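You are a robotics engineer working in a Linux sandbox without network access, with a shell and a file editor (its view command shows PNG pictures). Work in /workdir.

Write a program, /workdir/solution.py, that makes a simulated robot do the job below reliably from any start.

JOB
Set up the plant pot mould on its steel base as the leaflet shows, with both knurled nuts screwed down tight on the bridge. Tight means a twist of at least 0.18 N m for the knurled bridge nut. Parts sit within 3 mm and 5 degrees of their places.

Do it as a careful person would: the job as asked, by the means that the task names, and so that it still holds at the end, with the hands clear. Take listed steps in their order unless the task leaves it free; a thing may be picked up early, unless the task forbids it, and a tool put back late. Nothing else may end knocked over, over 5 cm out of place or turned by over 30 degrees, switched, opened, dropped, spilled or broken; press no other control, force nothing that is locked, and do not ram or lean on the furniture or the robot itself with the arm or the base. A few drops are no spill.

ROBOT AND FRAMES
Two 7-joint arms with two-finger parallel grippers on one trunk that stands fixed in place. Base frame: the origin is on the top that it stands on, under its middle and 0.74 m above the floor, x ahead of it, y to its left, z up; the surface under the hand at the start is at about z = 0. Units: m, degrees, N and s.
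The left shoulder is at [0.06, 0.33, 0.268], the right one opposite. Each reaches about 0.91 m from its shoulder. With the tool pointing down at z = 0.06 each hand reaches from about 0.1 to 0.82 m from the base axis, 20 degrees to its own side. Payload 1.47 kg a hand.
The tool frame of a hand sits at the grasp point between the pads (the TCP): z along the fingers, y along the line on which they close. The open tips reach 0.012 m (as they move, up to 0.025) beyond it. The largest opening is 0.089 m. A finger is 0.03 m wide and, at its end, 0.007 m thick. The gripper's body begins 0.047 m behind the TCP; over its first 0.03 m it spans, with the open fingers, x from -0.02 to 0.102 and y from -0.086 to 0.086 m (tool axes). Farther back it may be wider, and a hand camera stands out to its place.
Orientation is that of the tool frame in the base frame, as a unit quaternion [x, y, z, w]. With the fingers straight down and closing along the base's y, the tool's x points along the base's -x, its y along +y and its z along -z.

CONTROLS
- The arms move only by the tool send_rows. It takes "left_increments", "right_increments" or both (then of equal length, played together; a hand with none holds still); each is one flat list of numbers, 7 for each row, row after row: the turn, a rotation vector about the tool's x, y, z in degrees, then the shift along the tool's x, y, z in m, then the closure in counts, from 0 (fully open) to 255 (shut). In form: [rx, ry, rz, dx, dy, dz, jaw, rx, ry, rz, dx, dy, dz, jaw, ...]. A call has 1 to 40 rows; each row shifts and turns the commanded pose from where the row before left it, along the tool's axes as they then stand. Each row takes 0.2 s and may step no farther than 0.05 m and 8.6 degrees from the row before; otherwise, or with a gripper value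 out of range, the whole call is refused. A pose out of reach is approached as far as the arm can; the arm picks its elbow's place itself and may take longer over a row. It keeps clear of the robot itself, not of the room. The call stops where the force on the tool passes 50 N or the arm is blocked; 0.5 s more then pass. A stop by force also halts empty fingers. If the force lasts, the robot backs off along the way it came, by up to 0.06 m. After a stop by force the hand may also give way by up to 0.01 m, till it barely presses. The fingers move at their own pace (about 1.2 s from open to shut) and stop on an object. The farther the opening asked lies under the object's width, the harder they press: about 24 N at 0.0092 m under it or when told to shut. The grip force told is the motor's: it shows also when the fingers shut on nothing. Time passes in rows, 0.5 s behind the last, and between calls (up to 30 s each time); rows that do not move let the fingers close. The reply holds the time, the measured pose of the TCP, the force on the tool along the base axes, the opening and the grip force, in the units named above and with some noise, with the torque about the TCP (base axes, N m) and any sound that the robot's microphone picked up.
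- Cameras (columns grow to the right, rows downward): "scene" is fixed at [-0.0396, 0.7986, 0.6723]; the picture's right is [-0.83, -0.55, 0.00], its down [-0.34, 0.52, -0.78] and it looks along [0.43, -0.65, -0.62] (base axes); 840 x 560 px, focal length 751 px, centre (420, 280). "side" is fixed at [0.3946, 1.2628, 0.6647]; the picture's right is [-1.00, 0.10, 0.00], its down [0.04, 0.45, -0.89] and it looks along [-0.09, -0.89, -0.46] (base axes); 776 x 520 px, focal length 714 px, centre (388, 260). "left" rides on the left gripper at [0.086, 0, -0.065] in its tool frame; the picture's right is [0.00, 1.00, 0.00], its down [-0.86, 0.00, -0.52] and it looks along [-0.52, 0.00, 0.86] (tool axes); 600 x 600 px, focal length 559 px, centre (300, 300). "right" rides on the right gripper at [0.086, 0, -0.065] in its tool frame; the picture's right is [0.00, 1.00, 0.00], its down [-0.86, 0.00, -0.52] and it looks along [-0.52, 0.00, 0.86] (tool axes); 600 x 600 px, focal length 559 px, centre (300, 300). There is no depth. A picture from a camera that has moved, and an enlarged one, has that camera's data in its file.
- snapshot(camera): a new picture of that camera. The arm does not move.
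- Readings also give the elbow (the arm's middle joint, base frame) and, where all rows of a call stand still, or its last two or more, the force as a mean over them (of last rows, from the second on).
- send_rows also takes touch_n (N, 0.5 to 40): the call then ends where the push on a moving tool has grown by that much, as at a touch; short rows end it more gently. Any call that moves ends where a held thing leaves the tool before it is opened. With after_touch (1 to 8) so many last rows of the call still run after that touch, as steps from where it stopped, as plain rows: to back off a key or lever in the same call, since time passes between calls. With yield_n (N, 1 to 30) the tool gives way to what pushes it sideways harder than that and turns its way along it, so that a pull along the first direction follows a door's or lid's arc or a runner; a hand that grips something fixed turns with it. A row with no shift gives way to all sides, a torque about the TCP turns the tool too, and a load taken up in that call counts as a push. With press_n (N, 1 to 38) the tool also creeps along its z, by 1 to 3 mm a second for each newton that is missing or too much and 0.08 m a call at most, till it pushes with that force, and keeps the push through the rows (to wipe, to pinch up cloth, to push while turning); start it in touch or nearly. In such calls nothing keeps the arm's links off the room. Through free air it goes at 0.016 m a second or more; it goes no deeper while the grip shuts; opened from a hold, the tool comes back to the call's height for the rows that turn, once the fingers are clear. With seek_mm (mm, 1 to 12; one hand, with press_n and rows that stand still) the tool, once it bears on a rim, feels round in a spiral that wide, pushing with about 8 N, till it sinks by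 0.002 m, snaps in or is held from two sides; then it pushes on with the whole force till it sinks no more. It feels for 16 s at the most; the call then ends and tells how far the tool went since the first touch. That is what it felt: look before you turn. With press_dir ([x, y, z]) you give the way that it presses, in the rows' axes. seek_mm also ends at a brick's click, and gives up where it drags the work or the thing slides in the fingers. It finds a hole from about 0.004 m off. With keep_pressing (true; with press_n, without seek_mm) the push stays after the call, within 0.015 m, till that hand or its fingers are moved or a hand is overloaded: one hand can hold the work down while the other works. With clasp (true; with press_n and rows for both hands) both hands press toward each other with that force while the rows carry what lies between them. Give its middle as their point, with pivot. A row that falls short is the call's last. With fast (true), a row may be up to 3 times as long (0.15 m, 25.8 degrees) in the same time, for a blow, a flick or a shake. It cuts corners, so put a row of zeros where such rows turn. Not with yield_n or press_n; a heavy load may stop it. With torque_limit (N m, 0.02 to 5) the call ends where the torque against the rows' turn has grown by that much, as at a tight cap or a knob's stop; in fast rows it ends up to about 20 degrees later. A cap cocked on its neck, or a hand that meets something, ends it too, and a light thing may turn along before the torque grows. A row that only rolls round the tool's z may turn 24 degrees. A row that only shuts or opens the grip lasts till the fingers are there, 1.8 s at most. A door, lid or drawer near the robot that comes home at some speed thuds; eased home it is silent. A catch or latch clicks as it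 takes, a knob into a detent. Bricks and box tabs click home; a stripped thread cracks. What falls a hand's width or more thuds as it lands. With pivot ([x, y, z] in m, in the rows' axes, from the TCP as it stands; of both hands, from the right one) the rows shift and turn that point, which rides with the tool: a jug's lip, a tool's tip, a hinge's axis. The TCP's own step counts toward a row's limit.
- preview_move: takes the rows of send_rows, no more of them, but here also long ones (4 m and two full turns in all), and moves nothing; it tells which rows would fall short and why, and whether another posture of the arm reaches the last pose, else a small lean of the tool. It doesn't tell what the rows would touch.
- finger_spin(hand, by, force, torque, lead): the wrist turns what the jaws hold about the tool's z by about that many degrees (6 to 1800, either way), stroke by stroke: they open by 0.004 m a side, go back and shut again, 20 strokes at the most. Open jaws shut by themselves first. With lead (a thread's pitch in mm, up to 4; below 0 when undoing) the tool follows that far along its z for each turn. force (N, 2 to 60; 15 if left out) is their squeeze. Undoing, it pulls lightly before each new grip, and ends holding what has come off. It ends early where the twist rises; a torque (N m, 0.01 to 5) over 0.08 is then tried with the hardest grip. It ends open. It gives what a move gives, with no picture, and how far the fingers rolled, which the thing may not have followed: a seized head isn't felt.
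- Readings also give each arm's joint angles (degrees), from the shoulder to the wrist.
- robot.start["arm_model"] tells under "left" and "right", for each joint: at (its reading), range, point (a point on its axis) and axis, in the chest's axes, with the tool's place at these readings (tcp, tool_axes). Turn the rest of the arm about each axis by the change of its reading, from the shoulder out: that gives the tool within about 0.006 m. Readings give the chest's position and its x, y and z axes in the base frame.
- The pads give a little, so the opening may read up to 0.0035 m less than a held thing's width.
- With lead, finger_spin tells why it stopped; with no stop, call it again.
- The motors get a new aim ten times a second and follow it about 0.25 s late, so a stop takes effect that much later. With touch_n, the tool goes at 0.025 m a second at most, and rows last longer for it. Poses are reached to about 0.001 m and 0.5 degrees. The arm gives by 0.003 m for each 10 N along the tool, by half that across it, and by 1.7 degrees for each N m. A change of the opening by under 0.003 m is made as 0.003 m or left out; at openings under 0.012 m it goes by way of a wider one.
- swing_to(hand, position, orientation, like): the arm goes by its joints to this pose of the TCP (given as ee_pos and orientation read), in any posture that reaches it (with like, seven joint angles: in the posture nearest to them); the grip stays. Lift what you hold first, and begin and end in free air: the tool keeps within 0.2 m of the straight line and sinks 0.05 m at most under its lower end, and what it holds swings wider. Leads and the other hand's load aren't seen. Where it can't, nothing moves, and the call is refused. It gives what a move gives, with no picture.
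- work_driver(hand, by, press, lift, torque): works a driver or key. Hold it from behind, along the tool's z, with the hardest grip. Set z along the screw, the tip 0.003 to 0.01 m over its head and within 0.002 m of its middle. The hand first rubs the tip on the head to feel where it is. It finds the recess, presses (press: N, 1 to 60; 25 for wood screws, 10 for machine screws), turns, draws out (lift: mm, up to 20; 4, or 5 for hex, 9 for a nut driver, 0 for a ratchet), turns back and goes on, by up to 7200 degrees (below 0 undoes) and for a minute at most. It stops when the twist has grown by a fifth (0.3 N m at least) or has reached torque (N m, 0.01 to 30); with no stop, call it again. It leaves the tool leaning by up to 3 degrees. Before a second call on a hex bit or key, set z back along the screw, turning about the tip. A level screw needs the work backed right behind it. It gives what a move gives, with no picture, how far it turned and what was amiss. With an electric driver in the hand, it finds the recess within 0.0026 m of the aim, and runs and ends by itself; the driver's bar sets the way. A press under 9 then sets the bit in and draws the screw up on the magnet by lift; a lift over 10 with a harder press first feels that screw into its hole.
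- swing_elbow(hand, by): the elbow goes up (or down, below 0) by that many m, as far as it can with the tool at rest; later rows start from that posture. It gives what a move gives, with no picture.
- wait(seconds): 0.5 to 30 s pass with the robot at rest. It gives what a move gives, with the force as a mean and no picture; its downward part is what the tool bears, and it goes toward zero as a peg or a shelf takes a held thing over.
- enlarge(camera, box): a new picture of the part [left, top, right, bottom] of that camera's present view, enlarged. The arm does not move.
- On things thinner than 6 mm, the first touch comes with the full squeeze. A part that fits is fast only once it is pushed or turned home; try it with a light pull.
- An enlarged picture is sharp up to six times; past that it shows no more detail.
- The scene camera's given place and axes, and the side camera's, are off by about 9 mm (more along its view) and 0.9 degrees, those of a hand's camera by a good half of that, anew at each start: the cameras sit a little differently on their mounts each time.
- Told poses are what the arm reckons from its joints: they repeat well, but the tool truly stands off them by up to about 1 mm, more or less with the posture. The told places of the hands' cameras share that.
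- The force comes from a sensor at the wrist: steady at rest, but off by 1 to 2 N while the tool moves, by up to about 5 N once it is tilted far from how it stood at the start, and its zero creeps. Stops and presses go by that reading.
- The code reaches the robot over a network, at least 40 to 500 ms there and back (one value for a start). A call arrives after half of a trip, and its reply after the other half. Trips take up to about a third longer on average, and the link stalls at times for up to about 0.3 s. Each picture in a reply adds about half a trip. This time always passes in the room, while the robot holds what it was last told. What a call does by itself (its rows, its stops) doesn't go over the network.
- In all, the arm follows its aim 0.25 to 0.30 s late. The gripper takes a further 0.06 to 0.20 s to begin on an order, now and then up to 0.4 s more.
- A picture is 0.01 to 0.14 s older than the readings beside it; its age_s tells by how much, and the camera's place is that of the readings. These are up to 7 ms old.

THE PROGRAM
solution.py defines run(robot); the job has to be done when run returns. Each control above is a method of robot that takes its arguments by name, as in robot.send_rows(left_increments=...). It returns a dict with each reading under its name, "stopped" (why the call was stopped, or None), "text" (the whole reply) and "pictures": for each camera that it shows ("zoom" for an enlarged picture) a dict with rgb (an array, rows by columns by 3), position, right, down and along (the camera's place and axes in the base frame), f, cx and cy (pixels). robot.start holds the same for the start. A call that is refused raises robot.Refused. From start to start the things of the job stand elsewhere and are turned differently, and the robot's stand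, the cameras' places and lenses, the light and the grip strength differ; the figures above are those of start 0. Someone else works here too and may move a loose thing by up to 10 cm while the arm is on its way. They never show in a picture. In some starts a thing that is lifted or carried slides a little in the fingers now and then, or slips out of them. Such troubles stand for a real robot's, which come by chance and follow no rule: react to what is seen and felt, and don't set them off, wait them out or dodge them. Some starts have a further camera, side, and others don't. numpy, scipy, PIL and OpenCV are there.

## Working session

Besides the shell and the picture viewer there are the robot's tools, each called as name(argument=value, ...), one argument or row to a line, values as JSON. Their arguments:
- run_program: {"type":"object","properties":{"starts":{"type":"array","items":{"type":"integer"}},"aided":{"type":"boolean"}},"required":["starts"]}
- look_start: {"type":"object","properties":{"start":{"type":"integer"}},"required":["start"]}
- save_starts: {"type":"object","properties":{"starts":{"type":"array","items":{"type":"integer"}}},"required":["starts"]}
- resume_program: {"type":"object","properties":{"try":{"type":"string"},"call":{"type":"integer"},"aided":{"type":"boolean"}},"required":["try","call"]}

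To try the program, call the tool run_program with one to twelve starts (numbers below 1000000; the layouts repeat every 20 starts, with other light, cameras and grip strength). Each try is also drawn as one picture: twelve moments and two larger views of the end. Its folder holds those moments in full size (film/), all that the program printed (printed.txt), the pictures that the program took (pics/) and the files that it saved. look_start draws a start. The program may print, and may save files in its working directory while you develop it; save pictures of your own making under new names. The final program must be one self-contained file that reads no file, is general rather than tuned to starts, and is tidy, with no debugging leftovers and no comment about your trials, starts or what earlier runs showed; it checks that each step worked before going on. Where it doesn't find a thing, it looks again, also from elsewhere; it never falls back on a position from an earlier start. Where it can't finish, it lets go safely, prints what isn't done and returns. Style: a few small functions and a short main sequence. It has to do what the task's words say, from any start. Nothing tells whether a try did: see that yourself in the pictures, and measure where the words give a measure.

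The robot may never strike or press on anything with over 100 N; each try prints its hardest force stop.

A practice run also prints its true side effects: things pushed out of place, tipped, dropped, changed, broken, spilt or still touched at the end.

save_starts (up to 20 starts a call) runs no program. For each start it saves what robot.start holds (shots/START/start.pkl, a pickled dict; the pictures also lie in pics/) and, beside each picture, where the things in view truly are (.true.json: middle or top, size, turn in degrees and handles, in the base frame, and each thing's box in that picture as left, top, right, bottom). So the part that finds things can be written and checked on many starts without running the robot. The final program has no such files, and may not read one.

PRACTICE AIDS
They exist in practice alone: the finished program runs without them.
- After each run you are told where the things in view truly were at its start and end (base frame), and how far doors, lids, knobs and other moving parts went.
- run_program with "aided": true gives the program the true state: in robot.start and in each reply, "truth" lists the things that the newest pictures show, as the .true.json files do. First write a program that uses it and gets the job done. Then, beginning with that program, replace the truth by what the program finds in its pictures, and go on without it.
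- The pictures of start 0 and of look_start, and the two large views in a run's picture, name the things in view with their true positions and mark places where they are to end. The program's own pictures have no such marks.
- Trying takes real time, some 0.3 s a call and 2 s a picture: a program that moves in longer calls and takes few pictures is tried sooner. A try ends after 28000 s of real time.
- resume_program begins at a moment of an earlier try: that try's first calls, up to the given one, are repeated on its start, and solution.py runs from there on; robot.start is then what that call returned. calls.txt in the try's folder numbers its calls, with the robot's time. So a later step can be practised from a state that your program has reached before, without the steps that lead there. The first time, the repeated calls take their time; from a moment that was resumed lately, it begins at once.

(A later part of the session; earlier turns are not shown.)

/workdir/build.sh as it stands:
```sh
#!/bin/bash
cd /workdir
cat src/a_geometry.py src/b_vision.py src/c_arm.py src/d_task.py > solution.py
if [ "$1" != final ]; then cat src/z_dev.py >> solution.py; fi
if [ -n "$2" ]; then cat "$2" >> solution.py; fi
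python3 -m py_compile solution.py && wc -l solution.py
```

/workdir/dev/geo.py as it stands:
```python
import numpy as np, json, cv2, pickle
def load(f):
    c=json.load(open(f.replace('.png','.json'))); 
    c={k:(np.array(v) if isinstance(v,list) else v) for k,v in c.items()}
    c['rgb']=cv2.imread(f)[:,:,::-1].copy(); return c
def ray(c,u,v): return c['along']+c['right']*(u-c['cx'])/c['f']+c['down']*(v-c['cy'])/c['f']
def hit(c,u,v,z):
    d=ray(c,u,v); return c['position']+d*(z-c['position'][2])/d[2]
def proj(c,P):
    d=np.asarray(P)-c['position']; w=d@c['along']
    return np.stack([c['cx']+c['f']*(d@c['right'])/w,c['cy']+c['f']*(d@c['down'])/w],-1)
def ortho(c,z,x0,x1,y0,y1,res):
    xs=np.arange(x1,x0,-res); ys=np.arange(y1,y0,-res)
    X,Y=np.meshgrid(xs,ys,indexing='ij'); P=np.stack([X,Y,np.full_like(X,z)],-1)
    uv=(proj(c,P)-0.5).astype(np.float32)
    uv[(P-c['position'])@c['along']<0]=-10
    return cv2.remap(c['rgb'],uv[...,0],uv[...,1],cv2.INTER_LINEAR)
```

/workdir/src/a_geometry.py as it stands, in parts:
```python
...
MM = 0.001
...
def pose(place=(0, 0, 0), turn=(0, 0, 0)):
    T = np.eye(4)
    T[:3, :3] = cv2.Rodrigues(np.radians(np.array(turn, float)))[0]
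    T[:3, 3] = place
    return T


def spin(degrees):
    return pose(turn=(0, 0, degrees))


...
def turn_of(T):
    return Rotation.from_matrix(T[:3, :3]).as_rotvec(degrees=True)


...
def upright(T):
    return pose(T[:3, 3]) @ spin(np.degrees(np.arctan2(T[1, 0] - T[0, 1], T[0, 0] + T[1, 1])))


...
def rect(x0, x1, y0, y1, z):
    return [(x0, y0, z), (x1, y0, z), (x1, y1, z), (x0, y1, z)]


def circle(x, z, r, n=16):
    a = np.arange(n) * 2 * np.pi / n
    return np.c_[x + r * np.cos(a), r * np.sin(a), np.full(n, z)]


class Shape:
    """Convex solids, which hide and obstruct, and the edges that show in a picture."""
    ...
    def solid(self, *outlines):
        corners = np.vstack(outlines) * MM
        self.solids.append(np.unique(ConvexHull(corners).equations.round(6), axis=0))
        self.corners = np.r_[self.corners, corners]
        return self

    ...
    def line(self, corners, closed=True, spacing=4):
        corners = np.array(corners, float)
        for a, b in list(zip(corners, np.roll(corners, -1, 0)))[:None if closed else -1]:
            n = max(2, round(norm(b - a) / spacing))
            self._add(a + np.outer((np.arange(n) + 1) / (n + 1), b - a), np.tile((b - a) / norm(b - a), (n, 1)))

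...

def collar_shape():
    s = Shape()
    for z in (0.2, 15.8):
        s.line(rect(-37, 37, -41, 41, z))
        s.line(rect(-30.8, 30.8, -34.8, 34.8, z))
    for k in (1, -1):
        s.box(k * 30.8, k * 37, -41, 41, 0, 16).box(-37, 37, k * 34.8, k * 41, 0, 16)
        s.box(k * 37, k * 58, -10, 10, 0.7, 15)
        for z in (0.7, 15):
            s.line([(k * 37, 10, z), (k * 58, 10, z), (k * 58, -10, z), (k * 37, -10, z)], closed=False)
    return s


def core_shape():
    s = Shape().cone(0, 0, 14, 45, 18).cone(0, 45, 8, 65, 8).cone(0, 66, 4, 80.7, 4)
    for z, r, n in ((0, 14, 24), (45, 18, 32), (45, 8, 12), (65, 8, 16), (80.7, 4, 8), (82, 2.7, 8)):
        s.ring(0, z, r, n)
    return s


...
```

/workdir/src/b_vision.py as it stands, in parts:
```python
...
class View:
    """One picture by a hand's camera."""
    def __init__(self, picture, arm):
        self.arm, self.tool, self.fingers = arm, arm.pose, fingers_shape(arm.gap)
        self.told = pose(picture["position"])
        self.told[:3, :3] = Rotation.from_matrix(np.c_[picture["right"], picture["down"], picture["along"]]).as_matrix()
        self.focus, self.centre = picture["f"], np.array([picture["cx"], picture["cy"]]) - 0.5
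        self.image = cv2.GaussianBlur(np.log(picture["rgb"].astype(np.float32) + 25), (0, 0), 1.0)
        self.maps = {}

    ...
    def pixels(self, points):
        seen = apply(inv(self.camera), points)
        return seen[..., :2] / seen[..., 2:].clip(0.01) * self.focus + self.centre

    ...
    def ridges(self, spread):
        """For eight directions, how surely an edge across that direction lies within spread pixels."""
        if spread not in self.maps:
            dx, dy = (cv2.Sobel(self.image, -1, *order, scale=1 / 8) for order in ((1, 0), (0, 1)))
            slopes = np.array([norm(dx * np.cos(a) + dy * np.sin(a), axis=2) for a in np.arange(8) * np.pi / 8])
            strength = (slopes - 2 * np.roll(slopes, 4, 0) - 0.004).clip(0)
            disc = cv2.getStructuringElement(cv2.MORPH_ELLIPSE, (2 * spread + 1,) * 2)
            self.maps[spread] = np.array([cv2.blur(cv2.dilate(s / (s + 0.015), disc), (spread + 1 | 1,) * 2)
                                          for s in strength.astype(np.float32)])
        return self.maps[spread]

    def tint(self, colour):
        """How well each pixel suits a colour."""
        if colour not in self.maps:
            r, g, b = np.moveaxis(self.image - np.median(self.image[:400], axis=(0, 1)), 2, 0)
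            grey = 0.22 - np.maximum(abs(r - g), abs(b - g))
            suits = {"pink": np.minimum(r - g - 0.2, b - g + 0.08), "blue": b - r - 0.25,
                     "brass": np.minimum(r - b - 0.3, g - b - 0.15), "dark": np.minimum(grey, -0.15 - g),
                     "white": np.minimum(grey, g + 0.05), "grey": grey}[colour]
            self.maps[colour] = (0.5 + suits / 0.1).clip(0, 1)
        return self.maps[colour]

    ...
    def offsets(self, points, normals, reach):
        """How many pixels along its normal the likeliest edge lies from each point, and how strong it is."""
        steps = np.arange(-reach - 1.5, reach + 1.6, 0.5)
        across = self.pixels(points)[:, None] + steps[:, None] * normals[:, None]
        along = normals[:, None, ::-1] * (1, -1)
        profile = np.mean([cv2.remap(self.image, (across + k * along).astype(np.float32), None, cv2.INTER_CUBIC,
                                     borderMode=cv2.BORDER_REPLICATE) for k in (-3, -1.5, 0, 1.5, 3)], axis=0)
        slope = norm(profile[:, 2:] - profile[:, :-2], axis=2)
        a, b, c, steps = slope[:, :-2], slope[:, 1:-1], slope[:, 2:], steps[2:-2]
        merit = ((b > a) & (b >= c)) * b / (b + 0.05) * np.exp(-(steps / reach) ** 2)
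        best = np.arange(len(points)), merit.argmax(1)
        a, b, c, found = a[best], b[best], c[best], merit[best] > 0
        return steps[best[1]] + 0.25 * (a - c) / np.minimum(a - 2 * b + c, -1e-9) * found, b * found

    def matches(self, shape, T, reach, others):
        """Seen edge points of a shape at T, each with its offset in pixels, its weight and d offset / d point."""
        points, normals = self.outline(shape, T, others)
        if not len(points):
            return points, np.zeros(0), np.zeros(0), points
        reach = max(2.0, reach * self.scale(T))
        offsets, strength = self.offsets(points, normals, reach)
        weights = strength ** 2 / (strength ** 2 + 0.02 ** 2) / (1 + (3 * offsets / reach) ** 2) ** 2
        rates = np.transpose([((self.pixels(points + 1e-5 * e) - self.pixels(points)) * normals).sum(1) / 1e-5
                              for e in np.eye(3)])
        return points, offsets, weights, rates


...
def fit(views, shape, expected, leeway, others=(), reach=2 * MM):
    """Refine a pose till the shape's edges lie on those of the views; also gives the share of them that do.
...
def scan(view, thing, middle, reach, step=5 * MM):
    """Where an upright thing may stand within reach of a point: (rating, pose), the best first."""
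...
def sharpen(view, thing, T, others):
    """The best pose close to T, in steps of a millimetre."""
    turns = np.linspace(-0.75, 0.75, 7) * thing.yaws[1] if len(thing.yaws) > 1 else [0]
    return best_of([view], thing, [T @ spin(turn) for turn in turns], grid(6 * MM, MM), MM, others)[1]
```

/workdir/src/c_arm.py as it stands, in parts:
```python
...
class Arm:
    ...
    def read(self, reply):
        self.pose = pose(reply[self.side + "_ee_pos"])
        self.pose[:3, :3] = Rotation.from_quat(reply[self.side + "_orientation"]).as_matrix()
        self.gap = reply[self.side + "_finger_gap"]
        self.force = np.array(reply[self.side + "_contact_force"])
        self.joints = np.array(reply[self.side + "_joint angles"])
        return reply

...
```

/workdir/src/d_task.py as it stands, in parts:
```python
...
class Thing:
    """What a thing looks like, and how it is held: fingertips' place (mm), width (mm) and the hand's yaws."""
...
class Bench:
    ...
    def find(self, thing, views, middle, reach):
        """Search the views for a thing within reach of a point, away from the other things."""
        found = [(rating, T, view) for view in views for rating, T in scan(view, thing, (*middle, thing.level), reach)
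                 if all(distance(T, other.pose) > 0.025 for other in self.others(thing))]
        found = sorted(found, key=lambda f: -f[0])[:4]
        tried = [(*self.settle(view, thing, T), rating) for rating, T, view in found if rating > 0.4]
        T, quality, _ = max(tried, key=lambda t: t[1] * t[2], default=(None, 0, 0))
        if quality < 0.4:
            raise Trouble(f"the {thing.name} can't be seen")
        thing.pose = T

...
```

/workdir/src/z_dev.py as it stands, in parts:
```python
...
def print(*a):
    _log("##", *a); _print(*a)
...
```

View /workdir/dev/a.png

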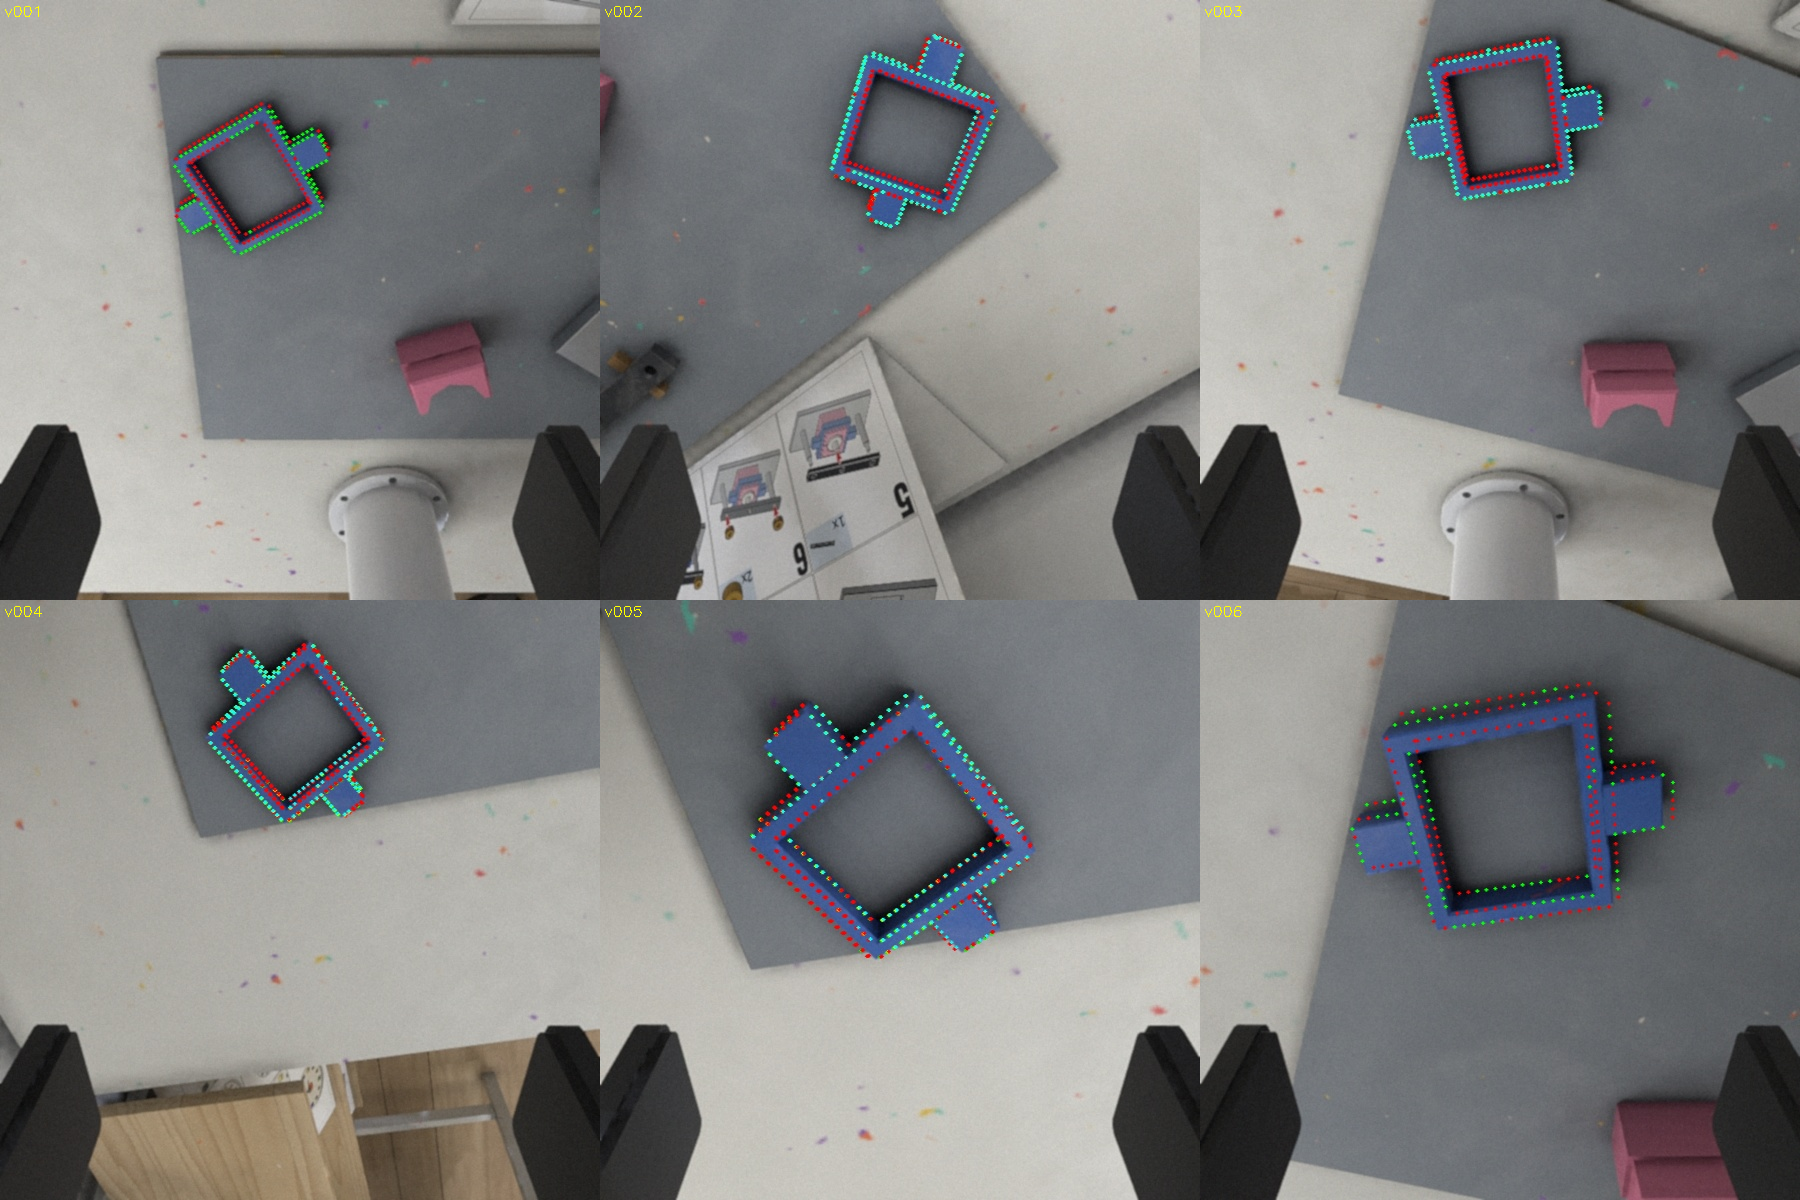

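```bash
cd /workdir && python3 - <<'E'
import pickle,cv2,numpy as np
ims=[]
for n,box in ((5,(140,80,460,400)),(6,(140,50,480,390))):
    d=pickle.load(open(f'runs/008_start0/v00{n}.pkl','rb')); im=cv2.imdecode(d['png'],1)[box[1]:box[3],box[0]:box[2]]
    im=(255*(im/255.)**0.6).astype(np.uint8)
    ims.append(cv2.resize(im,(950,950),interpolation=cv2.INTER_CUBIC))
cv2.imwrite('dev/a.png',np.hstack(ims))
E
cat dev/dims2.py | head -60; ls runs/003_start0/pics runs/004_start0/pics | grep png | tr '\n' ' '
```

```text
from dims import *
hp=lambda x,y,a: pose((x,y,.009),(0,0,a))@pose((0,-.018,0))
G=[[base,BASE,pose((.2745,.098,.009),(0,0,58.25)),V('003',3,10,17,4,5,6,11,12,13,18,19,20)],[bridge,BRIDGE,pose((.4285,.1155,.019),(0,0,-90)),V('003',24,30,25,26,27,31,32,33)],[collar,COLLAR,pose((.428,.456,.009),(0,0,-60.75)),V('003',37,44)],[half,HALF,hp(.2785,.3062,-70),V('003',48,51)]]
fix,ims=fitall(G,np.load('/workdir/dev/fixL.npy'),True,reaches=(8,6,6,6,4,3,3,3))
out=[ims[i] for i in (7,22,23)]
G=[[nut,NUT,pose((.435,-.072,.009)),V('003',61,64)],[half,HALF,hp(.279,-.074,75),V('003',68,71,75)],[core,CORE,pose((.311,-.212,.009)),V('004',6,8)]]
fix,ims=fitall(G,np.eye(4),False,reaches=(40,30,25,16,10,6))
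fix,ims=fitall(G,fix,True,reaches=(16,16,16,12,10,6,4,3,3))
show(out+ims,5,.65)
000_left.png 000_right.png 000_scene.png 000_side.png 003_zoom.png 004_zoom.png 005_zoom.png 006_zoom.png 010_zoom.png 011_zoom.png 012_zoom.png 013_zoom.png 017_zoom.png 018_zoom.png 019_zoom.png 020_zoom.png 024_zoom.png 025_zoom.png 026_zoom.png 027_zoom.png 030_zoom.png 031_zoom.png 032_zoom.png 033_zoom.png 037_zoom.png 040_zoom.png 044_zoom.png 048_zoom.png 051_zoom.png 054_zoom.png 061_zoom.png 064_zoom.png 068_zoom.png 071_zoom.png 075_zoom.png 078_zoom.png 079_zoom.png 000_left.png 000_right.png 000_scene.png 000_side.png 006_zoom.png 008_zoom.png 014_zoom.png 015_left.png 017_zoom.png 018_left.png 021_zoom.png 022_left.png 024_zoom.png 025_left.png 030_zoom.png 031_left.png 033_zoom.png 034_left.png 036_zoom.png 037_left.png 040_zoom.png 041_left.png 043_scene.png 044_side.png 
```

View /workdir/dev/a.png

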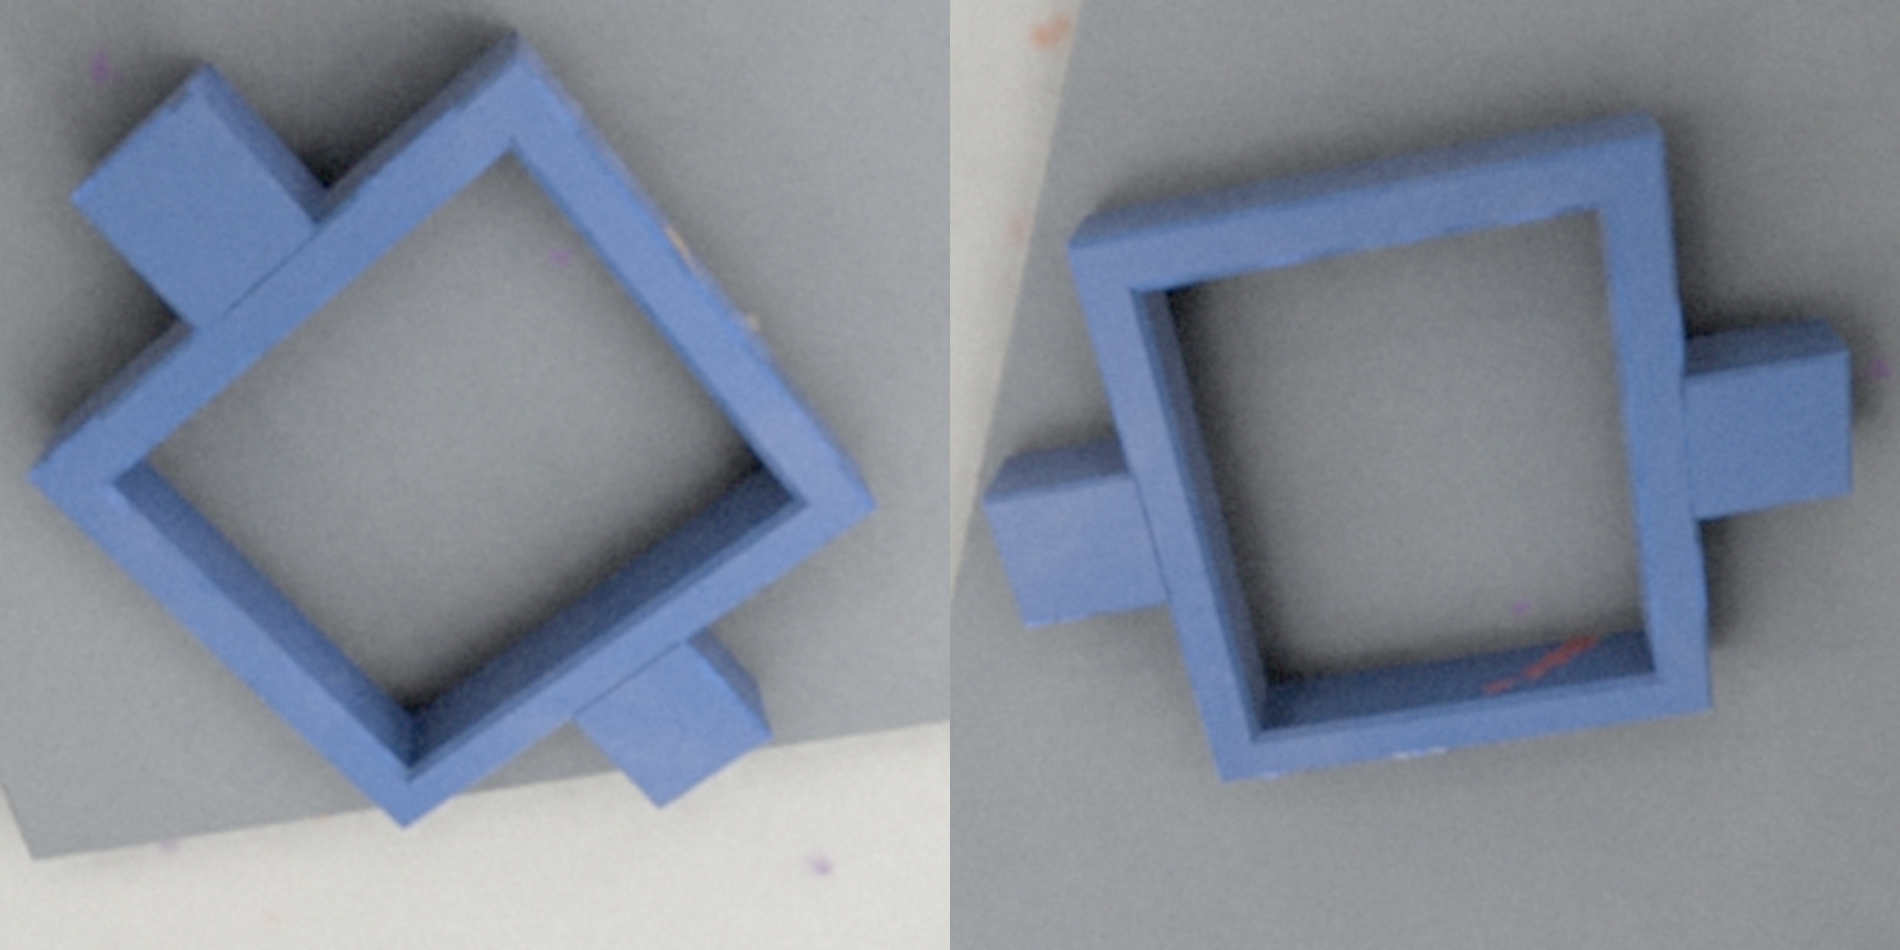

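```bash
cd /workdir && python3 - <<'E'
s=open('src/b_vision.py').read()
s=s.replace('''        self.image = cv2.GaussianBlur(np.log(picture["rgb"].astype(np.float32) + 25), (0, 0), 1.0)
''','''        smooth = cv2.GaussianBlur(picture["rgb"].astype(np.float32), (0, 0), 1.0)
        self.colours = smooth / np.median(smooth[:400], axis=(0, 1))
        self.image = self.colours @ np.float32([[0.3, 0.4, 0.3], [1.5, -1.5, 0], [0, -1.5, 1.5]]).T    # shade and hue
''')
s=s.replace('''            strength = (slopes - 2 * np.roll(slopes, 4, 0) - 0.004).clip(0)
''','''            soft = np.array([cv2.blur(slope, (9, 9)) for slope in slopes])
            strength = (slopes - np.maximum(2 * np.roll(slopes, 4, 0), soft) - 0.002).clip(0)
''').replace("s / (s + 0.015)","s / (s + 0.006)")
s=s.replace("np.moveaxis(self.image - np.median(self.image[:400], axis=(0, 1)), 2, 0)","np.moveaxis(np.log((self.colours + 0.2) / 1.2), 2, 0)")
s=s.replace('''        steps = np.arange(-reach - 1.5, reach + 1.6, 0.5)
''','''        steps = np.arange(-reach - 4.5, reach + 4.6, 0.5)
''')
a=s.index("        a, b, c, steps = slope"); b=s.index("    def matches(")
s=s[:a]+'''        a, b, c, steps = slope[:, 6:-8], slope[:, 7:-7], slope[:, 8:-6], steps[8:-8]
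        sharp = ((b > a) & (b >= c)) * (b - np.minimum(slope[:, :-14], slope[:, 14:])).clip(0)
        best = np.arange(len(points)), (sharp / (sharp + 0.05) * np.exp(-(steps / reach) ** 2)).argmax(1)
        a, b, c, sharp = a[best], b[best], c[best], sharp[best]
        return steps[best[1]] + 0.25 * (a - c) / np.minimum(a - 2 * b + c, -1e-9) * (sharp > 0), sharp

'''+s[b:]
open('src/b_vision.py','w').write(s)
E
cat > dev/off.py <<'E'
"""offline helpers"""
import sys,json,glob,time,pickle,numpy as np,cv2
sys.path.insert(0,'/workdir/dev')
from geo import load
for f in ('a_geometry','b_vision','c_arm','d_task'): exec(open(f'/workdir/src/{f}.py').read())
np.set_printoptions(precision=2,suppress=True,linewidth=200)
K=np.array([1000,1000,1000,1,1,1])
CAM=pose((0.0863,0,-0.0637),(0,-31.15,0))@spin(90)
class FakeArm:
    def __init__(s): s.mount=np.eye(4); s.gap=0.0888
def view_of(f,arm=None,gap=0.0888):
    if f.endswith('.pkl'):
        d=pickle.load(open(f,'rb')); p=dict(d['picture'],rgb=cv2.imdecode(d['png'],1)[:,:,::-1].copy())
        if arm is None: arm=FakeArm(); arm.mount=d['mount']
        arm.pose,arm.gap,arm.side=d['tool'],d['gap'],d['side']
    else:
        p=load(f); arm=arm or FakeArm(); arm.gap=gap
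        T=pose(p['position']); T[:3,:3]=Rotation.from_matrix(np.c_[p['right'],p['down'],p['along']]).as_matrix()
        arm.pose=T@inv(CAM)
    v=View(p,arm); v.rgb=p['rgb']; return v
def truth(start):
    out={}
    for f in glob.glob(f'/workdir/shots/{start%20}/pics/*.true.json'):
        for t in json.load(open(f))['things']: out[(t['name'],tuple(t['centre']))]=t
    return list(out.values())
def draw(v,shape,T,k=1,im=None,others=(),crop=None,gamma=0.7):
    im=cv2.resize((255*(v.rgb[:,:,::-1]/255.)**gamma).astype(np.uint8),None,fx=k,fy=k,interpolation=cv2.INTER_CUBIC) if im is None else im
    P,off,w,_=v.matches(shape,T,0.6*MM,others); uv=(v.pixels(P)+0.5)*k-0.5
    for u,wi in zip(uv,w): cv2.circle(im,tuple((u*16).round().astype(int)),20,(0,255,0) if wi>0.2 else (0,0,255),-1,cv2.LINE_AA,4)
    if crop:
        u=((uv.min(0)+uv.max(0))/2).astype(int); h=crop//2
        im=np.pad(im,((h,h),(h,h),(0,0)))[u[1]:u[1]+crop,u[0]:u[0]+crop].copy()
    return im
def sheet(tiles,cols):
    tiles=list(tiles)
    while len(tiles)%cols: tiles.append(tiles[0]*0)
    cv2.imwrite('/workdir/dev/a.png',np.vstack([np.hstack(tiles[i:i+cols]) for i in range(0,len(tiles),cols)]))
def origin(t):
    T=pose((*t['centre'][:2],t['foot_top_z'][0]))@spin(t['yaw'])
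    return T@pose((0,-0.018,0)) if 'half' in t['name'] else T
def show(T):
    u=upright(T); return f"{(T[:3,3]*1000).round(1)} yaw {turn_of(u)[2]:.1f} tilt {turn_of(T@inv(u))[:2].round(2)}"
E
cat > dev/t3.py <<'E'
from off import *
from scipy.optimize import least_squares
def collar(ox,oy,ix,iy,zt,zb,tx,ty,tz,c):
    s=Shape()
    for z in (c,16-c): s.line(rect(-ox,ox,-oy,oy,z))
    for z in (zb,zt): s.line(rect(-ix,ix,-iy,iy,z))
    for k in (1,-1):
        s.box(k*ix,k*ox,-oy,oy,zb,zt).box(-ox,ox,k*iy,k*oy,zb,zt).box(k*(ix+2),k*ox,-oy,oy,c,16-c).box(-ox,ox,k*(iy+2),k*oy,c,16-c)
        s.box(k*ox,k*tx,-ty,ty,1,tz)
        for z in (1,tz): s.line([(k*ox,ty,z),(k*tx,ty,z),(k*tx,-ty,z),(k*ox,-ty,z)],closed=False)
    return s
vs=[view_of(f'/workdir/runs/008_start0/v00{n}.pkl') for n in range(2,7)]
x0=np.array([37,41,29.4,33.4,14,2,58,10,15,0.3])
th=Thing('collar',collar(*x0),'blue',range(0,180,6))
Ts=[]
for v in vs:
    r,T=scan(v,th,(0.428,0.457,0.005),0.02)[0]; T=sharpen(v,th,T,[])
    for _ in range(2): T,q=fit([v],th.shape,T,[.01,.01,.01,1,1,3])
    Ts.append(T); print(r,q,show(T))
sheet([draw(v,th.shape,T,3 if i>2 else 4,crop=950) for i,(v,T) in enumerate(zip(vs,Ts))][3:],2)
E
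cd dev && python3 t3.py
```

```text
0.84545344 0.7806691449814126 [431.9 456.7   4.5] yaw 119.3 tilt [ 0.24 -0.06]
0.8472492 0.7341269841269841 [424.2 453.1   4.9] yaw 119.4 tilt [-0.76 -0.62]
0.77446616 0.7322834645669292 [425.7 462.4   3. ] yaw 119.1 tilt [ 0.66 -0.21]
0.81335276 0.7142857142857143 [426.7 462.    3.7] yaw 119.1 tilt [-0.23  0.08]
0.8128181 0.6693227091633466 [424.  453.7   3.8] yaw 119.2 tilt [-0.17 -0.56]
```

View /workdir/dev/a.png

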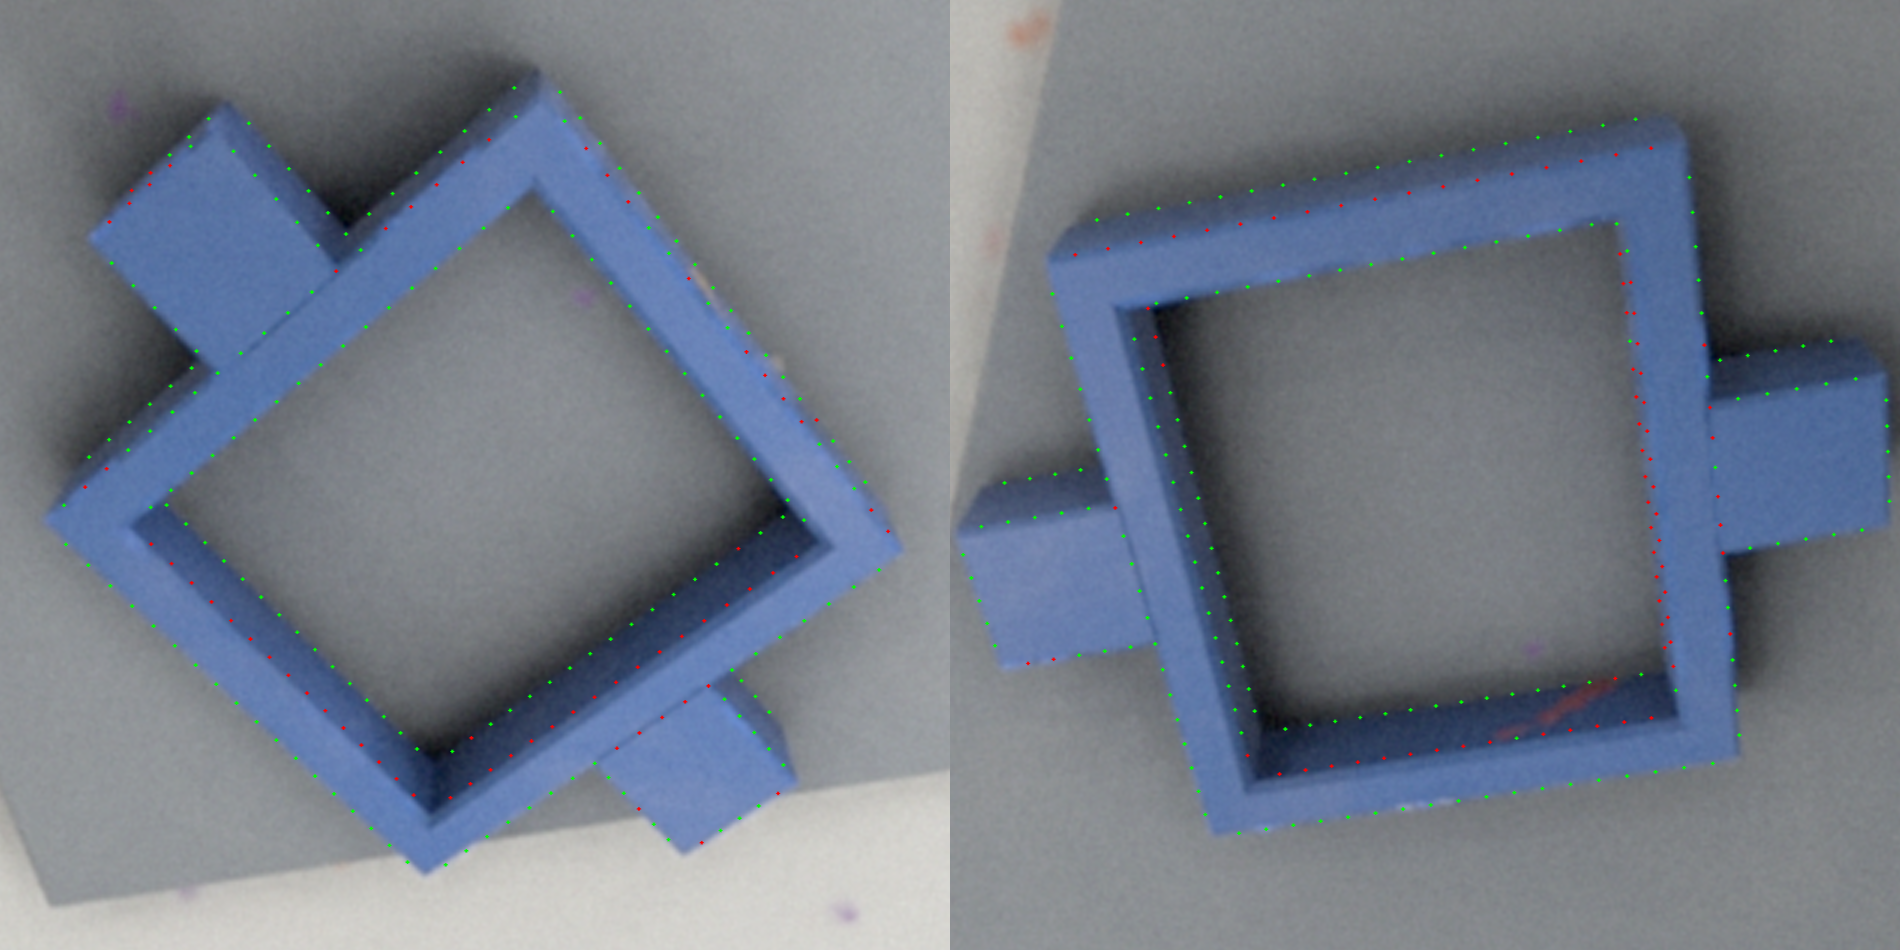

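```bash
cd /workdir && python3 - <<'E'
s=open('src/a_geometry.py').read()
a=s.index('def collar_shape'); b=s.index('def core_shape')
s=s[:a]+'''def collar_shape():
    s = Shape()
    for x, y, z in ((37, 41, 0.3), (37, 41, 15.7), (29.4, 33.4, 1.5), (29.4, 33.4, 14.5), (30.8, 34.8, 16)):
        s.line(rect(-x, x, -y, y, z))
    for k in (1, -1):
        s.solid(rect(k * 29.4, k * 37, -41, 41, 1.5), rect(k * 29.4, k * 37, -41, 41, 14.5),
                rect(k * 30.8, k * 37, -41, 41, 0), rect(k * 30.8, k * 37, -41, 41, 16))
        s.solid(rect(-37, 37, k * 33.4, k * 41, 1.5), rect(-37, 37, k * 33.4, k * 41, 14.5),
                rect(-37, 37, k * 34.8, k * 41, 0), rect(-37, 37, k * 34.8, k * 41, 16))
        s.box(k * 37, k * 58, -10, 10, 1, 15)
        for z in (1, 15):
            s.line([(k * 37, 10, z), (k * 58, 10, z), (k * 58, -10, z), (k * 37, -10, z)], closed=False)
    return s


'''+s[b:]
open('src/a_geometry.py','w').write(s)
E
sed -i 's/if quality < 0.4:/if quality < 0.3:/' src/d_task.py; ./build.sh
```

```text
892 solution.py
```

run_program(
  starts=[0],
)

```text
start 0: the program ran to its end; ended at 146 s after 63 calls; force stops 0; side effects: none; picture: runs/009_start0/film.png
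truly, at the start (base frame, m): steel mould base middle [0.275, 0.098, 0.063], turned 58.0 degrees; silicone mould half middle [0.279, 0.306, 0.037], turned -70.0 degrees; silicone mould half middle [0.279, -0.074, 0.037], turned 75.0 degrees; clamping collar middle [0.428, 0.457, 0.017], turned -61.0 degrees; pot core middle [0.311, -0.212, 0.05], turned 171.0 degrees; core bridge middle [0.429, 0.116, 0.025], turned -90.0 degrees; knurled bridge nut middle [0.435, -0.072, 0.016], turned -55.0 degrees; knurled bridge nut middle [0.406, -0.202, 0.016], turned -175.0 degrees; pot mould work board middle [0.339, 0.116, 0.01], turned -90.0 degrees; pot mould leaflet middle [0.624, 0.116, 0.133], turned -90.0 degrees
truly, at the end (base frame, m): steel mould base middle [0.275, 0.098, 0.063], turned 58.0 degrees; silicone mould half middle [0.279, 0.306, 0.037], turned -70.0 degrees; silicone mould half middle [0.26, 0.107, 0.047], turned 58.0 degrees; clamping collar middle [0.428, 0.457, 0.017], turned -61.0 degrees; pot core middle [0.311, -0.212, 0.05], turned 171.0 degrees; core bridge middle [0.429, 0.116, 0.025], turned -90.0 degrees; knurled bridge nut middle [0.435, -0.072, 0.016], turned -55.0 degrees; knurled bridge nut middle [0.406, -0.202, 0.016], turned -175.0 degrees; pot mould work board middle [0.339, 0.116, 0.01], turned -90.0 degrees; pot mould leaflet middle [0.624, 0.116, 0.133], turned -90.0 degrees
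left mount [-2.39 -0.64 -3.33  0.34 -0.04 -0.02] spread [0.58 1.37 5.3 ]
right mount [-4.04  2.89 -3.33  0.21  0.2   0.12] spread [0.49 0.44 6.63]
half in [-0.2 -0.4 -0.1  0.1  0.1 -0.1] [-0.4  0.5  0. ]
half sits [-0.1 -0.5 -0.3 -0.  -0.2  0.4]
Not done: no hand can get at the half
```

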